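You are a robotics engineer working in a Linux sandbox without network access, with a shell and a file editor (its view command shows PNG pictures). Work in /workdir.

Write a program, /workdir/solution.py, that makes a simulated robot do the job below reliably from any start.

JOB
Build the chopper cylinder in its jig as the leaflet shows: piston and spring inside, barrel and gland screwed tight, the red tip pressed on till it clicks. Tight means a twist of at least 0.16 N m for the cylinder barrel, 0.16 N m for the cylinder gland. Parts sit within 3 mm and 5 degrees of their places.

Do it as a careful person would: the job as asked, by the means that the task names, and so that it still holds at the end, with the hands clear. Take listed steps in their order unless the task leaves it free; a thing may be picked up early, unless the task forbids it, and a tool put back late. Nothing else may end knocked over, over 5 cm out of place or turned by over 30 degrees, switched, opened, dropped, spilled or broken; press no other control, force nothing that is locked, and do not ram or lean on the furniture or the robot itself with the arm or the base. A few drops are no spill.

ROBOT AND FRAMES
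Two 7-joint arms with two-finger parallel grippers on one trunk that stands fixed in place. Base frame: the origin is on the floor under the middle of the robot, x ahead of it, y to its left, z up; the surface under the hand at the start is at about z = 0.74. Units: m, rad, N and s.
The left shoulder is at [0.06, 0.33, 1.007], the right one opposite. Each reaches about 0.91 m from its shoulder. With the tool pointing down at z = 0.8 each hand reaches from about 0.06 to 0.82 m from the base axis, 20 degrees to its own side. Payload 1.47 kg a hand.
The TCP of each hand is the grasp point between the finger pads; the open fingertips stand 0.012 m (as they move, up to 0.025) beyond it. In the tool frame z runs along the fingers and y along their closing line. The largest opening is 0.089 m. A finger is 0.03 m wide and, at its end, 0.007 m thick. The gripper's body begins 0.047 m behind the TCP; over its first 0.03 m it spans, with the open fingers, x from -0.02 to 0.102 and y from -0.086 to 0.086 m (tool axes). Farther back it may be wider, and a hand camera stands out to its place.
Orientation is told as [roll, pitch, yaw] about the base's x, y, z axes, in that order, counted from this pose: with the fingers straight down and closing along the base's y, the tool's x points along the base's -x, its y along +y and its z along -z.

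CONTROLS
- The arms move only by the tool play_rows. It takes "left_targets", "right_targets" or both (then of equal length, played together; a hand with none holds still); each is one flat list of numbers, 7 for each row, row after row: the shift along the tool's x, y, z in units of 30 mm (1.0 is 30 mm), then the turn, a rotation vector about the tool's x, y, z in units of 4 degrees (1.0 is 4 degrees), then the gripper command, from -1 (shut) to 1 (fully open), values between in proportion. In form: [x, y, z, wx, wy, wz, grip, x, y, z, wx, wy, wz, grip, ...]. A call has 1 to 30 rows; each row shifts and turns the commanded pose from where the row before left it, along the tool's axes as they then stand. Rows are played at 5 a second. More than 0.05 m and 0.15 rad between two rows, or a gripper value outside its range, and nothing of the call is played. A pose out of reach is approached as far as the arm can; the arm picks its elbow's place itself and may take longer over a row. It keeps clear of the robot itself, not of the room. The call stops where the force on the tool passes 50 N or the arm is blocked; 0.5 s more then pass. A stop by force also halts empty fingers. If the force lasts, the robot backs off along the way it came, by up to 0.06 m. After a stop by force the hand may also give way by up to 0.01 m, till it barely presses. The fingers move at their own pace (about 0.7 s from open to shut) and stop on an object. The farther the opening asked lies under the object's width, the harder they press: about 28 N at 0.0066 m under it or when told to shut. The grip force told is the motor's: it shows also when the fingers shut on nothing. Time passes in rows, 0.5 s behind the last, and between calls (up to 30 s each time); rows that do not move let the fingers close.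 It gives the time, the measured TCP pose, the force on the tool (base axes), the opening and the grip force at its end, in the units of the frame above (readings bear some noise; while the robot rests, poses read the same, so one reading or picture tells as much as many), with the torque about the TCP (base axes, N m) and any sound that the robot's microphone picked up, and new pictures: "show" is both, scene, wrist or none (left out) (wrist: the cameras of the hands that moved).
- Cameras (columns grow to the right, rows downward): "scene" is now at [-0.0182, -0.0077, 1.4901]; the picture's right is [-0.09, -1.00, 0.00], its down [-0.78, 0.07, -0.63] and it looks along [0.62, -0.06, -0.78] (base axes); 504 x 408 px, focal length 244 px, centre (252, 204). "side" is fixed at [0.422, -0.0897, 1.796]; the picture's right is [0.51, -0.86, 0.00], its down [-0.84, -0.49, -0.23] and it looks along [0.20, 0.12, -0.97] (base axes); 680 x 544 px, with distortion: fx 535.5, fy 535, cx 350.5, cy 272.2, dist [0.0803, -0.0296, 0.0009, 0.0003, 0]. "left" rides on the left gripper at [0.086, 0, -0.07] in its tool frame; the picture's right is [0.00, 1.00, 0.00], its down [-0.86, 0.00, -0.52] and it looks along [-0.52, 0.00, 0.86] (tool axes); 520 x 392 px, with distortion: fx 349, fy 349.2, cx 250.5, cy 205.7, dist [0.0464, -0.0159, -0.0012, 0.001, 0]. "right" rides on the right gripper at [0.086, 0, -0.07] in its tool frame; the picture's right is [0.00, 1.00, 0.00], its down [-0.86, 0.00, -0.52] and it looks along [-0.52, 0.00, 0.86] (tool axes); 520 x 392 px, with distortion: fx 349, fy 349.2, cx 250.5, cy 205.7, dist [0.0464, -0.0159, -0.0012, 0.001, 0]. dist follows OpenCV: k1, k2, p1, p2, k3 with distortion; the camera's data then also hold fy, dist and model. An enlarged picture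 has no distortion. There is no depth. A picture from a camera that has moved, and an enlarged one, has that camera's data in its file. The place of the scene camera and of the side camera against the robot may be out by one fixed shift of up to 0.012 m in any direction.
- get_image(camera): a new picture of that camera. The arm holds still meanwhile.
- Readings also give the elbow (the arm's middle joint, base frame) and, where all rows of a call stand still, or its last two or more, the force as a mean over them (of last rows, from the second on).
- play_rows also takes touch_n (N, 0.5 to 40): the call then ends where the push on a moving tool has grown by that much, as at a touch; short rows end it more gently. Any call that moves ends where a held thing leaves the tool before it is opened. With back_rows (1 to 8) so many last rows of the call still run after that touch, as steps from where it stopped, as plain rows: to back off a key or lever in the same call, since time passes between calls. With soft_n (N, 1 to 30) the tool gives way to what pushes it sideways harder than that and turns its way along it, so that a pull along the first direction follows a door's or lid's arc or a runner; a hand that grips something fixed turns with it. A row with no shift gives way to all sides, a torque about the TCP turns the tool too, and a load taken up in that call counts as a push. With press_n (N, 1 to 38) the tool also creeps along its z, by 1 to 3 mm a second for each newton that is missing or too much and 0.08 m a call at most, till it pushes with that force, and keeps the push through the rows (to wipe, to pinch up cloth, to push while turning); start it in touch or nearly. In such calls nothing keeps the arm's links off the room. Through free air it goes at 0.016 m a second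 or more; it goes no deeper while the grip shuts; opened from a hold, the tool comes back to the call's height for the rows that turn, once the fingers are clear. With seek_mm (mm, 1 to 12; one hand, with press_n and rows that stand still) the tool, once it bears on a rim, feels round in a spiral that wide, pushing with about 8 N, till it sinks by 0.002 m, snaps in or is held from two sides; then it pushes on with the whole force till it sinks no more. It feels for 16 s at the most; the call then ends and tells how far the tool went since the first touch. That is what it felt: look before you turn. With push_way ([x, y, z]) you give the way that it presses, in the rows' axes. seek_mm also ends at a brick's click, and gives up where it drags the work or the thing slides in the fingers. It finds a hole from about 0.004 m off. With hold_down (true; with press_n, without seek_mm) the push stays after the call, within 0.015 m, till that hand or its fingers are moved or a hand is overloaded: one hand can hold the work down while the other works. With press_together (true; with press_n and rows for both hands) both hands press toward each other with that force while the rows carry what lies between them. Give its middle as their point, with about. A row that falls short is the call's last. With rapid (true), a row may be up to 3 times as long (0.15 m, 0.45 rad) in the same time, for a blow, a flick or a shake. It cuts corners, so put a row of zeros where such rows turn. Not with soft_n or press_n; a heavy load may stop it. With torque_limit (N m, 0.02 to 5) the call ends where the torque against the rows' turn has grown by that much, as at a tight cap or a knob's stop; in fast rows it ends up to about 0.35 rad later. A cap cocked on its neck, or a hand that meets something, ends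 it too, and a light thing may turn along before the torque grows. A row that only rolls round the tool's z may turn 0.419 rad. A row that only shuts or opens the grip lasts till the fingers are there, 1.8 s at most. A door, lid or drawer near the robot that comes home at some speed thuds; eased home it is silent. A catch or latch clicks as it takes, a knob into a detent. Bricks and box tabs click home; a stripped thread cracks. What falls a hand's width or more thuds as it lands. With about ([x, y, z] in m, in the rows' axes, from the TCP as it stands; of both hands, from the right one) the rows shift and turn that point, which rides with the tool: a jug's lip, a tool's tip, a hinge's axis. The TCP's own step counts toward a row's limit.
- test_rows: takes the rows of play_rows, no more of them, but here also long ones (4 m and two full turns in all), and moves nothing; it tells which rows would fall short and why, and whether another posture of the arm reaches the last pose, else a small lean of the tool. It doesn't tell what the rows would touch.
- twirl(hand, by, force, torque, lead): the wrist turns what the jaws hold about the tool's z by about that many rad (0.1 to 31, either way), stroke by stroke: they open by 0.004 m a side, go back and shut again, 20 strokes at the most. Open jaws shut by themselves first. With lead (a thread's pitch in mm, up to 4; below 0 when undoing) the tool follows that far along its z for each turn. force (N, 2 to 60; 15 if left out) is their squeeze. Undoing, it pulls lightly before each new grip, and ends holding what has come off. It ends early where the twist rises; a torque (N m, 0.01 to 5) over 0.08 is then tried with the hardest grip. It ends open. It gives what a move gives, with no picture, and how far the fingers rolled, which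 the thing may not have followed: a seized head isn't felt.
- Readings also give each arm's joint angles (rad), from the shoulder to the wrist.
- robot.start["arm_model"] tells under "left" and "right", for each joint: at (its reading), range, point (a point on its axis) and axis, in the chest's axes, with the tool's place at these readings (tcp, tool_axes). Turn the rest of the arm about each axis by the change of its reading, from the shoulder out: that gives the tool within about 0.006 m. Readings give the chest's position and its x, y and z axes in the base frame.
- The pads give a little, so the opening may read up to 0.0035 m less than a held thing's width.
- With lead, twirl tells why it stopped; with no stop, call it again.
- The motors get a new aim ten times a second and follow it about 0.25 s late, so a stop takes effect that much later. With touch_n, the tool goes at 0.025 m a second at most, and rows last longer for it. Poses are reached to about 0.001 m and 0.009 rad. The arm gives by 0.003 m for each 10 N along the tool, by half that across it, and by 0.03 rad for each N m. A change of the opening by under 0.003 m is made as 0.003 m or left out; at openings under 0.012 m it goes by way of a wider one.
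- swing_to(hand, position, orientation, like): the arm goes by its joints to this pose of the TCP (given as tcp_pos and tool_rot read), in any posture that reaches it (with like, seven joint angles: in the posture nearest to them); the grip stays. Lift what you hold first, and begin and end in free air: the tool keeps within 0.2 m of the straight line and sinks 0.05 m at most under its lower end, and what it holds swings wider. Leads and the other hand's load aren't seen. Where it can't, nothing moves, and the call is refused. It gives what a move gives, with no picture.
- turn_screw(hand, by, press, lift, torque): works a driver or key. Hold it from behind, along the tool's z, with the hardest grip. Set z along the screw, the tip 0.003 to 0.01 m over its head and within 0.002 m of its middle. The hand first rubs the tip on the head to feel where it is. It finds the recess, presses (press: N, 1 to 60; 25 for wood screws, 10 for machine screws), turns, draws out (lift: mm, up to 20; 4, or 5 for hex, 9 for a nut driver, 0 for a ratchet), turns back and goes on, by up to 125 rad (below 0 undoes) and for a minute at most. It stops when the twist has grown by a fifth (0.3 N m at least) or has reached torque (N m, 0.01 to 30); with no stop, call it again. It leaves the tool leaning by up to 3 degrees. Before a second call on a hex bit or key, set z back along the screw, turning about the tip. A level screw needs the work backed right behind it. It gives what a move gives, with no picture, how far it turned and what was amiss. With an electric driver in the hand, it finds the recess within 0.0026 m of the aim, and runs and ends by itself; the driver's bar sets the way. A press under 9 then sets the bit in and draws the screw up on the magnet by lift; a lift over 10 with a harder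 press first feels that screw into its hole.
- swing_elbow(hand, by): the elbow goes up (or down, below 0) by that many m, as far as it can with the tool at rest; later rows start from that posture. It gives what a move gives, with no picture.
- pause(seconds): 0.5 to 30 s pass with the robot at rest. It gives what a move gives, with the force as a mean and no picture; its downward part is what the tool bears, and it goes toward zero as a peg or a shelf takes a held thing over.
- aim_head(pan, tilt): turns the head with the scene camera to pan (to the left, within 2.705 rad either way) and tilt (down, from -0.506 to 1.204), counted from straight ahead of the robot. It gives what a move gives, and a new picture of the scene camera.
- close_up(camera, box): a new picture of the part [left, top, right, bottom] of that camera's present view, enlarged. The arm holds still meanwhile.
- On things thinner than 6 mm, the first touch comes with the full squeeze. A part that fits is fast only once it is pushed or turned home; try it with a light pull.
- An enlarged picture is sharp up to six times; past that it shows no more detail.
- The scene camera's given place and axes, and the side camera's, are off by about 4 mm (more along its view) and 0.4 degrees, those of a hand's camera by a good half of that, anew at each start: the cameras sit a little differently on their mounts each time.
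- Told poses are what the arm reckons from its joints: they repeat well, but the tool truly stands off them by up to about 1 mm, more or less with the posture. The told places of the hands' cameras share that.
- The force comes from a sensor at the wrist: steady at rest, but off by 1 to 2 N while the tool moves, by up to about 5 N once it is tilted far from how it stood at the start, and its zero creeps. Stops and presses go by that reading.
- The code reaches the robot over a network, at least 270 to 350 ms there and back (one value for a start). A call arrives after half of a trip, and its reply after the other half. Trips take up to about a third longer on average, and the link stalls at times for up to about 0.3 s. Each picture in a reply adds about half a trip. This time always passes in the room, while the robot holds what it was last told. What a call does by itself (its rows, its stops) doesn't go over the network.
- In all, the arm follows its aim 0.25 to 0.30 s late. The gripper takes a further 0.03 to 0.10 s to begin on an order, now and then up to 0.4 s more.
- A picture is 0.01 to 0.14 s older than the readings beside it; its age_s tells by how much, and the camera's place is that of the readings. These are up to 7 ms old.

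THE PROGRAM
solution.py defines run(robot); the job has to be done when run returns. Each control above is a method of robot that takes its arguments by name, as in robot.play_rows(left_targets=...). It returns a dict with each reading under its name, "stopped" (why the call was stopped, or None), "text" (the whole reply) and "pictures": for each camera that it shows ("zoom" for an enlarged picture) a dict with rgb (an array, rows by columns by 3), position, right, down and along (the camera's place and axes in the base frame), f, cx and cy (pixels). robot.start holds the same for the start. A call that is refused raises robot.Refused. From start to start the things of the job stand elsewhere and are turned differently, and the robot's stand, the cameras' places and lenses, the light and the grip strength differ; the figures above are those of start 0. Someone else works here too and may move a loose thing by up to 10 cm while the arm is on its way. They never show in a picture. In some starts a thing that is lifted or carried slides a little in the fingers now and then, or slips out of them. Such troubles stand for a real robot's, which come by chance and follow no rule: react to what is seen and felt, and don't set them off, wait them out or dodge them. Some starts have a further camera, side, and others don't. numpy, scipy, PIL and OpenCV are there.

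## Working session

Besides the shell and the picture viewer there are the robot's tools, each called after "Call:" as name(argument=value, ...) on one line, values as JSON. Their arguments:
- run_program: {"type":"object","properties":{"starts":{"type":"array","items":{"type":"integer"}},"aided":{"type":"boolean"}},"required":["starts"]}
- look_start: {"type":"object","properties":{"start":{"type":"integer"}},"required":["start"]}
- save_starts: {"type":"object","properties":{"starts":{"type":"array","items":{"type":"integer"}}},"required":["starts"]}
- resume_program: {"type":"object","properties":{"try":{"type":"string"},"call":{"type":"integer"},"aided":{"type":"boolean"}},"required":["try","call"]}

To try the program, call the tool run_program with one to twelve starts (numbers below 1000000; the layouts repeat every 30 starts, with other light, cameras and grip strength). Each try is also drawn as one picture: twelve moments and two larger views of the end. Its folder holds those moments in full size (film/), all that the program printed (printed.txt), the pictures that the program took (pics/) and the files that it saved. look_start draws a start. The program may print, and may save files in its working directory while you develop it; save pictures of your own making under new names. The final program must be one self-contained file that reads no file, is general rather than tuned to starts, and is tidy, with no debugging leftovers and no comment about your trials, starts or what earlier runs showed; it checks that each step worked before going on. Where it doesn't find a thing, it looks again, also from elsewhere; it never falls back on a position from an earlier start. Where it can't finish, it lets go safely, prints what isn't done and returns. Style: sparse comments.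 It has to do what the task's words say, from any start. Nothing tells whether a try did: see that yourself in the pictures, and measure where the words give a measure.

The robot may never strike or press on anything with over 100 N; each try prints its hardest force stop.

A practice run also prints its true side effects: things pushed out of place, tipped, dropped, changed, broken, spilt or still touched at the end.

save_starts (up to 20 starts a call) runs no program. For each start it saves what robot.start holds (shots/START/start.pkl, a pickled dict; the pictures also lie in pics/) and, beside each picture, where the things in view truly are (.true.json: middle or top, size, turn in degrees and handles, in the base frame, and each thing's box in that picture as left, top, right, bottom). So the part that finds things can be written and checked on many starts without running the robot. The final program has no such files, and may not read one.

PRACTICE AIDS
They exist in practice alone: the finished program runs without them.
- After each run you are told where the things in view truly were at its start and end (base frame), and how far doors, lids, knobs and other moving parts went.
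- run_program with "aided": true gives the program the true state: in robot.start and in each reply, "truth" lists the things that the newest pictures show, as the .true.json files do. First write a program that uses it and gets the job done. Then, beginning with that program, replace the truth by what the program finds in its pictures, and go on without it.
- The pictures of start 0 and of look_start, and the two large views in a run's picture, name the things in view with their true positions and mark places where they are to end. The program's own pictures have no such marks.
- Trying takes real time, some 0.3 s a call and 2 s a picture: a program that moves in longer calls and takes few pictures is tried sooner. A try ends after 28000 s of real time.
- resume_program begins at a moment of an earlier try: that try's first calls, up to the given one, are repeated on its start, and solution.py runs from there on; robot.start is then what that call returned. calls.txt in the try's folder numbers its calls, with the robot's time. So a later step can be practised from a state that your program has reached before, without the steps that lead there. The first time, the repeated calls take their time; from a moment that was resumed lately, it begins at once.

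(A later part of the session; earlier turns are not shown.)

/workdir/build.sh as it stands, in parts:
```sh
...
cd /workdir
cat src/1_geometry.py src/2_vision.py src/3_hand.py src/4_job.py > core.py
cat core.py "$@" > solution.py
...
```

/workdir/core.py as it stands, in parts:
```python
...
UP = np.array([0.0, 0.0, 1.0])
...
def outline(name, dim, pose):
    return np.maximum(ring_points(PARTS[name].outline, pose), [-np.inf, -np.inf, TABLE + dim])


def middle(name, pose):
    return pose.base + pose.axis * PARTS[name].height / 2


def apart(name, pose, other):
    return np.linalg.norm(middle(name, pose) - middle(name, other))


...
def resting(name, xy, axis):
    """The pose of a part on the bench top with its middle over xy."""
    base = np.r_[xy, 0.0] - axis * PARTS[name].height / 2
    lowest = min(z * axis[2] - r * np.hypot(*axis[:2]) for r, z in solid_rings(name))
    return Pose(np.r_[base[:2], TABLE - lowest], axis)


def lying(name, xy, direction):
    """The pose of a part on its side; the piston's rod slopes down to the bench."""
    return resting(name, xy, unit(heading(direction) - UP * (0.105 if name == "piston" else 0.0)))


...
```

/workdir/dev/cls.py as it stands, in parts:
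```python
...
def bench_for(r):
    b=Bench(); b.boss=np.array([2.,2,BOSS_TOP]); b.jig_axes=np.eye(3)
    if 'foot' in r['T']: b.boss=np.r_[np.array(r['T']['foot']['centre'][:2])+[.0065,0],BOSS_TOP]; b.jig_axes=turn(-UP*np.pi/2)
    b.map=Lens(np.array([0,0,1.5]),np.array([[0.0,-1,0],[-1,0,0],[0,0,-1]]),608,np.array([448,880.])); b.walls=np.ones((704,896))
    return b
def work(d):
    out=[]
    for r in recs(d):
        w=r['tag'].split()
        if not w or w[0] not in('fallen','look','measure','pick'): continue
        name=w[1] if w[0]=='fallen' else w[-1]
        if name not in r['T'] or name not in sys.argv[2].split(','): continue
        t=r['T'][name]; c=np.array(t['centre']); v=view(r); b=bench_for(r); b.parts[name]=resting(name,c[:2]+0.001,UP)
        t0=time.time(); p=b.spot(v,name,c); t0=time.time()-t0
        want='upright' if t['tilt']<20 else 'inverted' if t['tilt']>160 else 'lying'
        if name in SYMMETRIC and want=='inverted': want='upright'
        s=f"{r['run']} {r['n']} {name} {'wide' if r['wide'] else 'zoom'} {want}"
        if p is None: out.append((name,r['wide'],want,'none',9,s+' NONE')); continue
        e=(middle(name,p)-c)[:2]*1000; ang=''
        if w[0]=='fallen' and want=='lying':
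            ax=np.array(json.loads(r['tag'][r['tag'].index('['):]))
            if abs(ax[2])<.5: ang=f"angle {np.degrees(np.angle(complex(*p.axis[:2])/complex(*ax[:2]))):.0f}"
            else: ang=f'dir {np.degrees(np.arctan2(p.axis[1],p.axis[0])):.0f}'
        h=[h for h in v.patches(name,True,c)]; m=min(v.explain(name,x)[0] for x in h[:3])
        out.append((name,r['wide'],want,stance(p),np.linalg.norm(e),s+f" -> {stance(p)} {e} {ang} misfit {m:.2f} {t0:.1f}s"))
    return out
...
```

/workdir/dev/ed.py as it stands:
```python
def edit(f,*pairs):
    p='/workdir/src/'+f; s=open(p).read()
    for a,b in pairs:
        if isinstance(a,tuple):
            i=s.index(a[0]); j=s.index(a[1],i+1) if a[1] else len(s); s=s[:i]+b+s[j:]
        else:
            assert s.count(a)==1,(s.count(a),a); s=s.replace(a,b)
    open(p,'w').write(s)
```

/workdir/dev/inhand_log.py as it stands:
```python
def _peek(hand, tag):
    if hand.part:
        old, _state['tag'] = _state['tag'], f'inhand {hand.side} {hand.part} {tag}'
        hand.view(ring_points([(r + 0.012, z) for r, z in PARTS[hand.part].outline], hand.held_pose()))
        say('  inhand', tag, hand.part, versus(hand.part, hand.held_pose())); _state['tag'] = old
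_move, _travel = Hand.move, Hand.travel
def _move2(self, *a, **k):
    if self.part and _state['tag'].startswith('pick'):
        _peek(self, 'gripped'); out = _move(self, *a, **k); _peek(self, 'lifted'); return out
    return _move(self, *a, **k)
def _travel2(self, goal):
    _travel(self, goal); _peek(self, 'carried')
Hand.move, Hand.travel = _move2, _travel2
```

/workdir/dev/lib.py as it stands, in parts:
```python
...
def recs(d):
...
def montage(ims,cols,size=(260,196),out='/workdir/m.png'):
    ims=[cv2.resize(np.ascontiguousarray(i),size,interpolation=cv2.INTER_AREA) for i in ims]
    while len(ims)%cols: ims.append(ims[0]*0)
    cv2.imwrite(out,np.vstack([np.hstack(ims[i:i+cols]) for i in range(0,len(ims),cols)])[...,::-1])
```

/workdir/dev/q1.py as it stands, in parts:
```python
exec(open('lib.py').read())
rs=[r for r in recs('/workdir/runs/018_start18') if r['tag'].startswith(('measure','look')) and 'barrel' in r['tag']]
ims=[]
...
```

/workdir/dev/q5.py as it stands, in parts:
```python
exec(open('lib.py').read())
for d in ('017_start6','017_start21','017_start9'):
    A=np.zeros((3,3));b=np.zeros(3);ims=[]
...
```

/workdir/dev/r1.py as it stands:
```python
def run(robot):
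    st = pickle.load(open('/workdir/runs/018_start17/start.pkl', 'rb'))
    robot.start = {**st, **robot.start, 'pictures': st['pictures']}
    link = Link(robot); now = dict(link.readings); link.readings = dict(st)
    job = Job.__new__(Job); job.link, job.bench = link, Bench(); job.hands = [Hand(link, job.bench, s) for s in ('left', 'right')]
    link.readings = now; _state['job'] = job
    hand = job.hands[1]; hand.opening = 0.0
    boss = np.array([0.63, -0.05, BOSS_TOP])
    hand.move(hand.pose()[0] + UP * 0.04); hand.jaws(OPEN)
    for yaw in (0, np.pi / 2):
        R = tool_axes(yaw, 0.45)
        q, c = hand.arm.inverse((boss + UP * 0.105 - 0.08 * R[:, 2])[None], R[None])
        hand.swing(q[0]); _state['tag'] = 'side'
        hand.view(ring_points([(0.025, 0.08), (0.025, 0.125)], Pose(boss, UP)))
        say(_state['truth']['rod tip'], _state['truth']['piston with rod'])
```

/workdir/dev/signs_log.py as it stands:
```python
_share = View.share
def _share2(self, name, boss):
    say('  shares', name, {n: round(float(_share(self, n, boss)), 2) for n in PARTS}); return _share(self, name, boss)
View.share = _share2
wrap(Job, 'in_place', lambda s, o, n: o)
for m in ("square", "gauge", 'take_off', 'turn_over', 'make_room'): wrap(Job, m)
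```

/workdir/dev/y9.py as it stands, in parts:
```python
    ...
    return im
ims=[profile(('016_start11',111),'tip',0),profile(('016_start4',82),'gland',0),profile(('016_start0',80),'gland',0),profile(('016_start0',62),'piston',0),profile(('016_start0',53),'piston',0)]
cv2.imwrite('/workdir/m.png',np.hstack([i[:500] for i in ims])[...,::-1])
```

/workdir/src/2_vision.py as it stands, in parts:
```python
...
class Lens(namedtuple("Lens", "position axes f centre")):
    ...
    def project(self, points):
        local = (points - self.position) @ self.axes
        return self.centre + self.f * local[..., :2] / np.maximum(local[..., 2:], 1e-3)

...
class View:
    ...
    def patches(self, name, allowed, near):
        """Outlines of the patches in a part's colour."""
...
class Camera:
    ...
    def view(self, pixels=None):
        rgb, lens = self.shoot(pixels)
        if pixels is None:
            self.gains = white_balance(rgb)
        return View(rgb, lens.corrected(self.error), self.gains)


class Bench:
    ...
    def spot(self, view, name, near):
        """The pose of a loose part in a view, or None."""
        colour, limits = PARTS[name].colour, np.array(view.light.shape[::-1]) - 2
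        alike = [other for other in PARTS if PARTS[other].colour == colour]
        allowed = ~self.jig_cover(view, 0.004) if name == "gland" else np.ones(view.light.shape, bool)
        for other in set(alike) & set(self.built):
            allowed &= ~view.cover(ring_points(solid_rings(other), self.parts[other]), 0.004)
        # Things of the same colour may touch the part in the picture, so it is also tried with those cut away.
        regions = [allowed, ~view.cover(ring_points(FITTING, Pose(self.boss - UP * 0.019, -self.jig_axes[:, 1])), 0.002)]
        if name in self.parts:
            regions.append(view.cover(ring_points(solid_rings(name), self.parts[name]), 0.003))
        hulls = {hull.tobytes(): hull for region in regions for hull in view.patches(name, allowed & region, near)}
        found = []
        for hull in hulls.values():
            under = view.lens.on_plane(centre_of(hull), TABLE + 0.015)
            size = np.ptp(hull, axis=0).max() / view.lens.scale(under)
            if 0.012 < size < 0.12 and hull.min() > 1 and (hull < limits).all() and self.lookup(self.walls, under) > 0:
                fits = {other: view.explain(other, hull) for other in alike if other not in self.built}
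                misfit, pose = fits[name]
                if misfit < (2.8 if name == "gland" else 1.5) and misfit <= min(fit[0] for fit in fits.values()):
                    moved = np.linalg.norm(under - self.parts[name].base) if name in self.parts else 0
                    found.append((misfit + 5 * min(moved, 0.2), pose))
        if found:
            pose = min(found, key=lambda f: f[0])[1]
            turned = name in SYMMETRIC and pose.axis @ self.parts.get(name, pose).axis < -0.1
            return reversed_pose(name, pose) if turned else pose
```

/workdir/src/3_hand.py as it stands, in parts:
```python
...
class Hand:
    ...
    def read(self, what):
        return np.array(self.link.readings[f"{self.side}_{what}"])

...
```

```bash
cd /workdir/dev && cat > q7.py <<'E'
exec(open('cls.py').read().split('def work')[0])
ims=[]
for d,n,name in (('018_start18',39,'barrel'),('018_start12',39,'barrel'),('018_start11',39,'barrel'),('018_start13',157,'spring'),('017_start21',271,'spring'),('016_start4',78,'gland'),('016_start11',84,'gland'),('016_start11',87,'gland')):
    rs=recs('/workdir/runs/'+d); r=min(rs,key=lambda r:abs(r['n']-n)); v=view(r); b=bench_for(r); t=r['T'][name]; c=np.array(t['centre'])
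    b.parts[name]=lying(name,c[:2],{'018_start18':-.14}.get(d,0)) if d=='018_start18' else resting(name,c[:2],UP)
    if d!='018_start18': del b.parts[name]
    o=b.spot(v,name,c); print(d,r['n'],r['tag'],o and ((middle(name,o)-c)*1000,o.axis),r['error'][r['camera']]*1000)
    im=r['rgb'].copy()
    for hull in v.patches(name,np.ones(v.light.shape,bool),c): cv2.polylines(im,[hull.astype(np.int32)],True,(255,0,0))
    if o: cv2.polylines(im,[cv2.convexHull(v.lens.project(outline(name,0,o)).astype(np.int32))],True,(0,255,0))
    ims.append(im)
montage(ims,4,(390,294))
E
python3 q7.py; grep "< calibrate" ../runs/018_start1[12]/log.txt
```

```text
018_start18 39 measure right barrel (array([-0.02,  0.41,  0.  ]), array([ 0.99, -0.14, -0.  ])) [ 0.22 -0.08 -0.68 -0.16 -1.37 -0.88]
018_start12 39 measure right barrel (array([-0.1 , -3.83,  0.  ]), array([-0.31, -0.95,  0.  ])) [-0.12 -1.76 -1.53  0.98 -0.23 -0.02]
018_start11 39 measure right barrel (array([ 0.76, -2.57,  0.  ]), array([-0.45,  0.89,  0.  ])) [-0.42  2.26  1.77 -1.68  0.37  0.45]
018_start13 157 look right spring None [-0.43 -1.24  1.54 -0.03  0.24  0.41]
017_start21 271 look right spring None [-1.32  2.4   3.95 -1.53 -2.15 -0.8 ]
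016_start4 78 fallen gland lying [-0.5, 0.86, -0.0] None [-1.1   2.87  3.46 -2.37 -0.15  0.38]
016_start11 84 fallen gland lying [-0.5, 0.87, 0.0] None [-1.14 -0.22 -2.39 -1.96 -2.56 -0.87]
016_start11 87 fallen gland lying [-0.5, 0.87, 0.0] (array([-0.87, 22.65, -8.25]), array([-0., -0., -1.])) [-1.14 -0.22 -2.39 -1.96 -2.56 -0.87]
../runs/018_start11/log.txt:< calibrate left (0.9s) boss [ 0.6297 -0.0509  0.784 ] error [-1.2476 -0.2045 -2.0895 -1.6566 -1.9947 -0.7196] foot [0.623, -0.05, 0.768]
../runs/018_start11/log.txt:< calibrate right (1.0s) boss [ 0.6297 -0.0515  0.784 ] error [-0.4162  2.2642  1.7713 -1.6807  0.3747  0.4541] foot [0.623, -0.05, 0.768]
../runs/018_start12/log.txt:< calibrate left (1.0s) boss [0.6308 0.1496 0.784 ] error [-0.352  -1.7964 -1.0362 -0.4397  0.279   0.1203] foot [0.623, 0.15, 0.768]
../runs/018_start12/log.txt:< calibrate right (1.0s) boss [0.6309 0.1489 0.784 ] error [-0.1237 -1.7572 -1.5333  0.9801 -0.232  -0.0229] foot [0.623, 0.15, 0.768]
```

View /workdir/m.png

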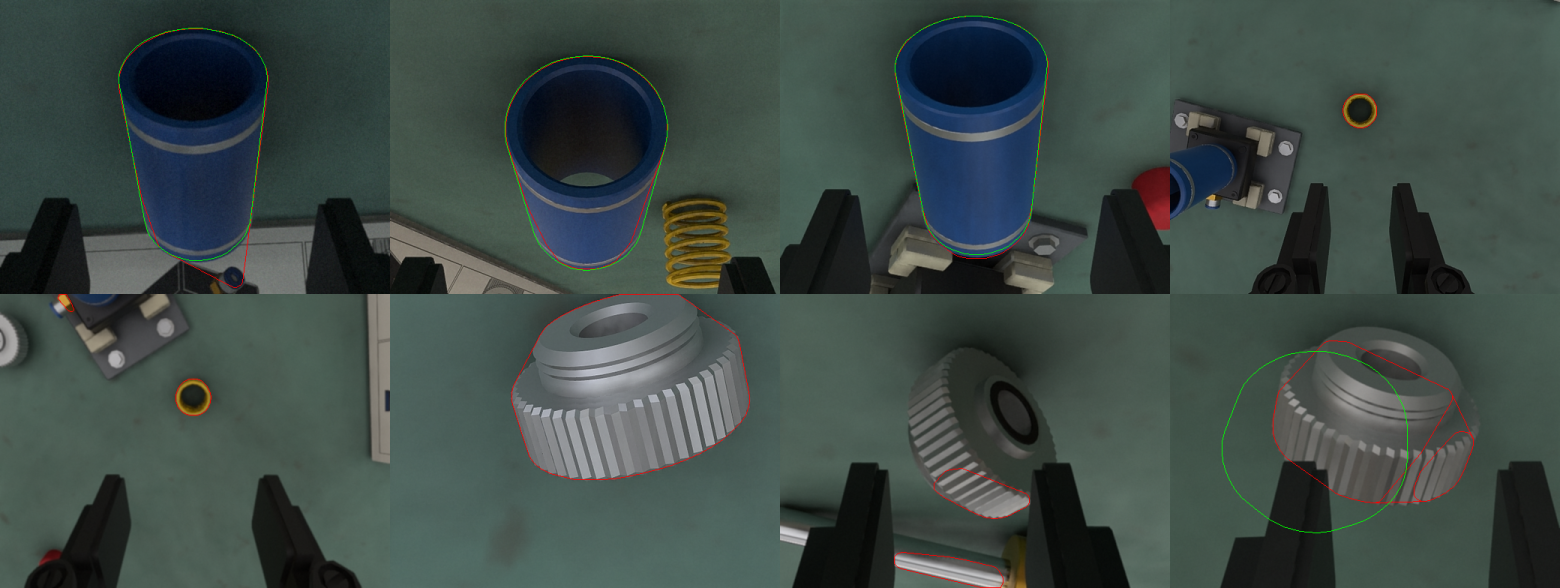

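```bash
cd /workdir && python3 - <<'E'
exec(open('dev/ed.py').read())
edit('2_vision.py',
('''                    moved = np.linalg.norm(under - self.parts[name].base) if name in self.parts else 0
                    found.append((misfit + 5 * min(moved, 0.2), pose))
''','''                    found.append((misfit + 15 * min(apart(name, pose, self.parts.get(name, pose)), 0.15), pose))
'''))
E
./build.sh dev/dbg.py dev/inhand_log.py dev/signs_log.py
```

```text
1382 solution.py
```

Call:
run_program(starts=[20,23,24,25,26,27,28,29,17,18,6,8], aided=true)

```text
start 20: the program ran to its end; ended at 889 s after 382 calls; force stops 0; side effects: none; picture: runs/020_start20/film.png
truly, at the start (base frame, m): piston with rod middle [0.745, 0.172, 0.792], turned -137.0 degrees; return spring middle [0.635, -0.25, 0.758], turned -36.0 degrees; cylinder barrel middle [0.692, -0.164, 0.76], turned 24.0 degrees; cylinder gland middle [0.558, -0.224, 0.753], turned -100.0 degrees; rod tip middle [0.652, 0.123, 0.749], turned -36.0 degrees; cylinder foot middle [0.673, 0.0, 0.768], turned -90.0 degrees
truly, at the end (base frame, m): piston with rod middle [0.68, 0.0, 0.836], turned -153.0 degrees; return spring middle [0.681, -0.001, 0.816], turned -16.0 degrees; cylinder barrel middle [0.68, 0.0, 0.809], turned -147.0 degrees; cylinder gland middle [0.68, 0.0, 0.849], turned -78.0 degrees; rod tip middle [0.68, 0.0, 0.887], turned -67.0 degrees
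Trying again: the barrel does not take the thread.
The cylinder is built.

start 23: the program ran to its end; ended at 786 s after 336 calls; force stops 0; side effects: none; picture: runs/020_start23/film.png
truly, at the start (base frame, m): piston with rod middle [0.527, -0.009, 0.792], turned -34.0 degrees; return spring middle [0.496, 0.048, 0.758], turned 103.0 degrees; cylinder barrel middle [0.668, 0.034, 0.76], turned -31.0 degrees; cylinder gland middle [0.539, -0.128, 0.753], turned 180.0 degrees; rod tip middle [0.748, 0.109, 0.749], turned 162.0 degrees; cylinder foot middle [0.624, 0.15, 0.768], turned -90.0 degrees
truly, at the end (base frame, m): piston with rod middle [0.63, 0.15, 0.836], turned -3.0 degrees; return spring middle [0.632, 0.149, 0.816], turned 120.0 degrees; cylinder barrel middle [0.63, 0.15, 0.809], turned 130.0 degrees; cylinder gland middle [0.63, 0.15, 0.849], turned -127.0 degrees; rod tip middle [0.63, 0.15, 0.887], turned -168.0 degrees
Trying again: the barrel does not take the thread.
The cylinder is built.

start 24: the program ran to its end; ended at 562 s after 246 calls; force stops 0; side effects: none; picture: runs/020_start24/film.png
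truly, at the start (base frame, m): piston with rod middle [0.679, 0.161, 0.792], turned -69.0 degrees; return spring middle [0.558, -0.162, 0.758], turned 146.0 degrees; cylinder barrel middle [0.746, -0.032, 0.76], turned 113.0 degrees; cylinder gland middle [0.481, 0.065, 0.753], turned -77.0 degrees; rod tip middle [0.54, -0.115, 0.749], turned -82.0 degrees; cylinder foot middle [0.623, -0.05, 0.768], turned -90.0 degrees
truly, at the end (base frame, m): piston with rod middle [0.63, -0.049, 0.836], turned -69.0 degrees; return spring middle [0.628, -0.049, 0.816], turned 169.0 degrees; cylinder barrel middle [0.63, -0.05, 0.809], turned 156.0 degrees; cylinder gland middle [0.63, -0.05, 0.849], turned -67.0 degrees; rod tip middle [0.63, -0.049, 0.886], turned -106.0 degrees
The cylinder is built.

start 25: the program ran to its end; ended at 532 s after 246 calls; force stops 0; side effects: none; picture: runs/020_start25/film.png
truly, at the start (base frame, m): piston with rod middle [0.633, 0.088, 0.792], turned -68.0 degrees; return spring middle [0.413, 0.026, 0.758], turned 28.0 degrees; cylinder barrel middle [0.479, -0.152, 0.76], turned 132.0 degrees; cylinder gland middle [0.689, -0.236, 0.753], turned -87.0 degrees; rod tip middle [0.57, -0.233, 0.749], turned 27.0 degrees; cylinder foot middle [0.623, -0.05, 0.768], turned -90.0 degrees
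truly, at the end (base frame, m): piston with rod middle [0.63, -0.051, 0.836], turned -69.0 degrees; return spring middle [0.63, -0.052, 0.816], turned -3.0 degrees; cylinder barrel middle [0.63, -0.05, 0.809], turned -145.0 degrees; cylinder gland middle [0.63, -0.05, 0.849], turned -49.0 degrees; rod tip middle [0.63, -0.051, 0.886], turned 103.0 degrees
The cylinder is built.

start 26: the program ran to its end; ended at 650 s after 278 calls; force stops 0; side effects: none; picture: runs/020_start26/film.png
truly, at the start (base frame, m): piston with rod middle [0.809, -0.198, 0.792], turned 104.0 degrees; return spring middle [0.639, 0.066, 0.758], turned 78.0 degrees; cylinder barrel middle [0.528, -0.006, 0.76], turned -13.0 degrees; cylinder gland middle [0.484, -0.193, 0.753], turned 156.0 degrees; rod tip middle [0.606, -0.219, 0.749], turned 177.0 degrees; cylinder foot middle [0.673, -0.05, 0.768], turned -90.0 degrees
truly, at the end (base frame, m): piston with rod middle [0.68, -0.05, 0.836], turned 104.0 degrees; return spring middle [0.681, -0.052, 0.816], turned 58.0 degrees; cylinder barrel middle [0.68, -0.05, 0.809], turned -168.0 degrees; cylinder gland middle [0.68, -0.05, 0.849], turned 175.0 degrees; rod tip middle [0.681, -0.05, 0.887], turned -151.0 degrees
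The cylinder is built.

start 27: the program ran to its end; ended at 558 s after 248 calls; force stops 0; side effects: none; picture: runs/020_start27/film.png
truly, at the start (base frame, m): piston with rod middle [0.531, 0.06, 0.792], turned -123.0 degrees; return spring middle [0.718, 0.214, 0.758], turned 35.0 degrees; cylinder barrel middle [0.53, 0.248, 0.76], turned 70.0 degrees; cylinder gland middle [0.474, -0.033, 0.753], turned 90.0 degrees; rod tip middle [0.561, -0.188, 0.749], turned 96.0 degrees; cylinder foot middle [0.624, 0.1, 0.768], turned -90.0 degrees
truly, at the end (base frame, m): piston with rod middle [0.63, 0.1, 0.836], turned -94.0 degrees; return spring middle [0.63, 0.101, 0.816], turned 22.0 degrees; cylinder barrel middle [0.63, 0.1, 0.809], turned 65.0 degrees; cylinder gland middle [0.63, 0.1, 0.849], turned 127.0 degrees; rod tip middle [0.63, 0.1, 0.886], turned 97.0 degrees
The cylinder is built.

start 28: the program ran to its end; ended at 531 s after 244 calls; force stops 0; side effects: none; picture: runs/020_start28/film.png
truly, at the start (base frame, m): piston with rod middle [0.581, -0.1, 0.792], turned 146.0 degrees; return spring middle [0.592, -0.22, 0.758], turned 169.0 degrees; cylinder barrel middle [0.8, -0.078, 0.76], turned 152.0 degrees; cylinder gland middle [0.697, -0.335, 0.753], turned 62.0 degrees; rod tip middle [0.562, 0.018, 0.749], turned -68.0 degrees; cylinder foot middle [0.673, -0.05, 0.768], turned -90.0 degrees
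truly, at the end (base frame, m): piston with rod middle [0.68, -0.05, 0.836], turned 44.0 degrees; return spring middle [0.68, -0.049, 0.816], turned 170.0 degrees; cylinder barrel middle [0.68, -0.05, 0.809], turned -69.0 degrees; cylinder gland middle [0.68, -0.05, 0.849], turned 111.0 degrees; rod tip middle [0.68, -0.05, 0.886], turned -98.0 degrees
The cylinder is built.

start 29: the program ran to its end; ended at 574 s after 258 calls; force stops 0; side effects: none; picture: runs/020_start29/film.png
truly, at the start (base frame, m): piston with rod middle [0.56, 0.336, 0.792], turned 126.0 degrees; return spring middle [0.728, 0.06, 0.758], turned 90.0 degrees; cylinder barrel middle [0.661, 0.308, 0.76], turned 97.0 degrees; cylinder gland middle [0.576, -0.066, 0.753], turned 22.0 degrees; rod tip middle [0.677, -0.208, 0.749], turned -113.0 degrees; cylinder foot middle [0.624, 0.1, 0.768], turned -90.0 degrees
truly, at the end (base frame, m): piston with rod middle [0.63, 0.1, 0.836], turned 127.0 degrees; return spring middle [0.631, 0.099, 0.816], turned 103.0 degrees; cylinder barrel middle [0.63, 0.1, 0.809], turned -88.0 degrees; cylinder gland middle [0.63, 0.1, 0.849], turned 61.0 degrees; rod tip middle [0.63, 0.1, 0.886], turned -99.0 degrees
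The cylinder is built.

start 17: the program ran to its end; ended at 533 s after 247 calls; force stops 0; side effects: none; picture: runs/020_start17/film.png
truly, at the start (base frame, m): piston with rod middle [0.58, 0.124, 0.792], turned -125.0 degrees; return spring middle [0.733, -0.147, 0.758], turned -179.0 degrees; cylinder barrel middle [0.409, -0.141, 0.76], turned 103.0 degrees; cylinder gland middle [0.713, 0.023, 0.753], turned -54.0 degrees; rod tip middle [0.558, 0.015, 0.749], turned -120.0 degrees; cylinder foot middle [0.623, -0.05, 0.768], turned -90.0 degrees
truly, at the end (base frame, m): piston with rod middle [0.63, -0.05, 0.836], turned -126.0 degrees; return spring middle [0.632, -0.051, 0.816], turned -178.0 degrees; cylinder barrel middle [0.63, -0.05, 0.809], turned -142.0 degrees; cylinder gland middle [0.63, -0.05, 0.849], turned -62.0 degrees; rod tip middle [0.63, -0.05, 0.886], turned -135.0 degrees
The cylinder is built.

start 18: the program ran to its end; ended at 602 s after 269 calls; force stops 0; side effects: none; picture: runs/020_start18/film.png
truly, at the start (base frame, m): piston with rod middle [0.46, 0.177, 0.792], turned 32.0 degrees; return spring middle [0.463, -0.163, 0.758], turned 142.0 degrees; cylinder barrel middle [0.781, -0.035, 0.76], turned -8.0 degrees; cylinder gland middle [0.438, -0.097, 0.753], turned -151.0 degrees; rod tip middle [0.746, -0.148, 0.749], turned 149.0 degrees; cylinder foot middle [0.623, -0.05, 0.768], turned -90.0 degrees
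truly, at the end (base frame, m): piston with rod middle [0.631, -0.05, 0.836], turned 15.0 degrees; return spring middle [0.632, -0.049, 0.816], turned 172.0 degrees; cylinder barrel middle [0.63, -0.051, 0.809], turned 166.0 degrees; cylinder gland middle [0.63, -0.051, 0.849], turned -142.0 degrees; rod tip middle [0.631, -0.05, 0.886], turned 180.0 degrees
The cylinder is built.

start 6: the program ran to its end; ended at 888 s after 381 calls; force stops 0; side effects: none; picture: runs/020_start6/film.png
truly, at the start (base frame, m): piston with rod middle [0.505, 0.075, 0.792], turned 47.0 degrees; return spring middle [0.596, 0.229, 0.758], turned -76.0 degrees; cylinder barrel middle [0.519, 0.01, 0.76], turned 8.0 degrees; cylinder gland middle [0.611, 0.157, 0.753], turned 173.0 degrees; rod tip middle [0.652, -0.049, 0.749], turned 133.0 degrees; cylinder foot middle [0.624, 0.05, 0.768], turned -90.0 degrees; leaflet middle [0.834, -0.029, 0.873], turned -82.0 degrees
truly, at the end (base frame, m): piston with rod middle [0.63, 0.05, 0.836], turned 75.0 degrees; return spring middle [0.631, 0.048, 0.816], turned -120.0 degrees; cylinder barrel middle [0.63, 0.05, 0.809], turned -112.0 degrees; cylinder gland middle [0.63, 0.05, 0.849], turned -165.0 degrees; rod tip middle [0.63, 0.05, 0.886], turned 133.0 degrees
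Trying again: the barrel can't be pinned down.
Trying again: the barrel can't be pinned down.
Trying again: the barrel can't be pinned down.
Trying again: the barrel can't be pinned down.
Trying again: the barrel can't be pinned down.
The cylinder is built.

start 8: the program ran to its end; ended at 714 s after 323 calls; force stops 0; side effects: none; picture: runs/020_start8/film.png
truly, at the start (base frame, m): piston with rod middle [0.756, -0.189, 0.792], turned -66.0 degrees; return spring middle [0.497, -0.136, 0.758], turned -43.0 degrees; cylinder barrel middle [0.558, 0.193, 0.76], turned -142.0 degrees; cylinder gland middle [0.571, -0.164, 0.753], turned -158.0 degrees; rod tip middle [0.437, 0.028, 0.749], turned -107.0 degrees; cylinder foot middle [0.623, 0.0, 0.768], turned -90.0 degrees
truly, at the end (base frame, m): piston with rod middle [0.63, 0.0, 0.836], turned -69.0 degrees; return spring middle [0.629, 0.0, 0.816], turned 13.0 degrees; cylinder barrel middle [0.63, 0.0, 0.809], turned 149.0 degrees; cylinder gland middle [0.63, 0.0, 0.849], turned 169.0 degrees; rod tip middle [0.63, 0.0, 0.886], turned -77.0 degrees
Trying again: the arm fell short.
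Trying again: the piston slipped out of the fingers.
The cylinder is built.
```

```bash
cd /workdir && python3 dev/sumlog.py 020 | head -300
```

```text
020_start6 ! pick: the barrel can't be pinned down; ! pick: the barrel can't be pinned down; ! pick: the barrel can't be pinned down; MOVED? left barrel (0.1s) False true [0.519, 0.01, 0.76] tilt 90 yaw 8.0 err_mm [-0.5 -0.1  0. ] axis [ 0.9; MOVED? left barrel (0.0s) False true [0.519, 0.01, 0.76] tilt 90 yaw 8.0 err_mm [-0.4  0.1  0. ] axis [ 0.9; ! pick: the barrel can't be pinned down; MOVED? left barrel (0.0s) False true [0.519, 0.01, 0.76] tilt 90 yaw 8.0 err_mm [-0.4 -0.1  0. ] axis [ 0.9; ! pick: the barrel can't be pinned down; MOVED? left barrel (0.1s) False true [0.519, 0.01, 0.76] tilt 90 yaw 8.0 err_mm [-0.7  0.   0. ] axis [ 0.9; MOVED? left barrel (0.1s) False true [0.519, 0.01, 0.76] tilt 90 yaw 8.0 err_mm [-0.5  0.2  0. ] axis [ 0.9; barrel left [-90. 150.   0.] strokes 8 peak 0.25; gland left [-75. 150.   0.] strokes 8 peak 0.25; nudge tip; click; click :heard: snap @38
020_start8 barrel left [-202.  150.    0.] strokes 8 peak 0.28; inhand carried piston tilt 0 [ 0.3 -2.8 -0.1]; ! insert: the arm fell short; ! pick: the piston slipped out of the fingers; MOVED? right gland (0.1s) False true [0.531, -0.112, 0.753] tilt 0 yaw -164.0 err_mm [ 39.1 -51.6  -0.2] ax; gland right [-120.  150.    0.] strokes 8 peak 0.25; click; click :heard: snap @29
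020_start17 barrel right [-30. 150.   0.] strokes 8 peak 0.28; inhand gripped gland tilt 0 [-2.5  0.4 -0.2]; inhand carried gland tilt 0 [-2.5  0.1  0.3]; gland right [-15. 150.   6.] strokes 8 peak 0.28; nudge tip; click; click :heard: snap @29
020_start18 inhand carried barrel tilt 180 [-2.5 -0.7 -1.4]; nudge barrel; barrel right [-75. 150.   0.] strokes 8 peak 0.25; nudge piston; gland right [-15. 150.   0.] strokes 8 peak 0.26; click; click :heard: snap @29
020_start20 MOVED? right barrel (0.1s) False true [0.636, -0.162, 0.76] tilt 90 yaw -79.0 err_mm [54.  -1.8  0. ] axis ; barrel right [-90. 120.  -6.] strokes 16 peak 0.03; ! screw: the barrel does not take the thread; nudge barrel; SEEK gauge left  the left tool went since the first touch: [0.0009, 0.0029, -0.0032]; barrel left [-150.  120.   -6.] strokes 9 peak 0.28; gland right [-90. 120.  -6.] strokes 9 peak 0.29; inhand gripped tip tilt 0 [2.7 0.7 0. ]; inhand lifted tip tilt 1 [ 2.6  0.7 -1.5]; inhand carried tip tilt 1 [ 2.5 -0.1  0.1]; click; click :heard: snap @20
020_start23 nudge barrel; barrel left [-188.  150.    0.] strokes 13 peak 0.01; ! screw: the barrel does not take the thread; barrel left [-165.  150.    0.] strokes 8 peak 0.26; gland left [-188.  150.    0.] strokes 8 peak 0.25; nudge tip; click; click :heard: snap @29
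020_start24 barrel right [-112.  150.    0.] strokes 8 peak 0.29; gland right [-68. 150.   0.] strokes 8 peak 0.28; click; click :heard: snap @20
020_start25 barrel right [-30. 150.   0.] strokes 8 peak 0.28; gland right [-135.  150.    0.] strokes 8 peak 0.26; click; click :heard: snap @20
020_start26 nudge barrel; barrel right [-22. 150.   0.] strokes 8 peak 0.25; gland right [-82. 150.  -6.] strokes 8 peak 0.28; inhand gripped tip tilt 0 [-0.6  3.  -0. ]; inhand lifted tip tilt 0 [-0.8  3.2 -0.3]; nudge tip; SEEK insert right  the right tool went since the first touch: [-0.0023, -0.0033, -0.0059]; click; click :heard: snap @20
020_start27 barrel left [-195.  150.    0.] strokes 8 peak 0.29; gland left [-195.  150.    0.] strokes 8 peak 0.28; click; click :heard: snap @20
020_start28 barrel right [-15. 150.   0.] strokes 8 peak 0.27; gland right [-90. 150.  -6.] strokes 8 peak 0.25; click; click :heard: snap @29
020_start29 MOVED? left barrel (0.1s) False true [0.631, 0.23, 0.76] tilt 90 yaw -16.0 err_mm [30.1 77.4  0. ] axis [-0; search barrel; barrel left [-90. 150.   0.] strokes 8 peak 0.32; gland left [-195.  150.    0.] strokes 8 peak 0.26; click; click :heard: snap @20
```

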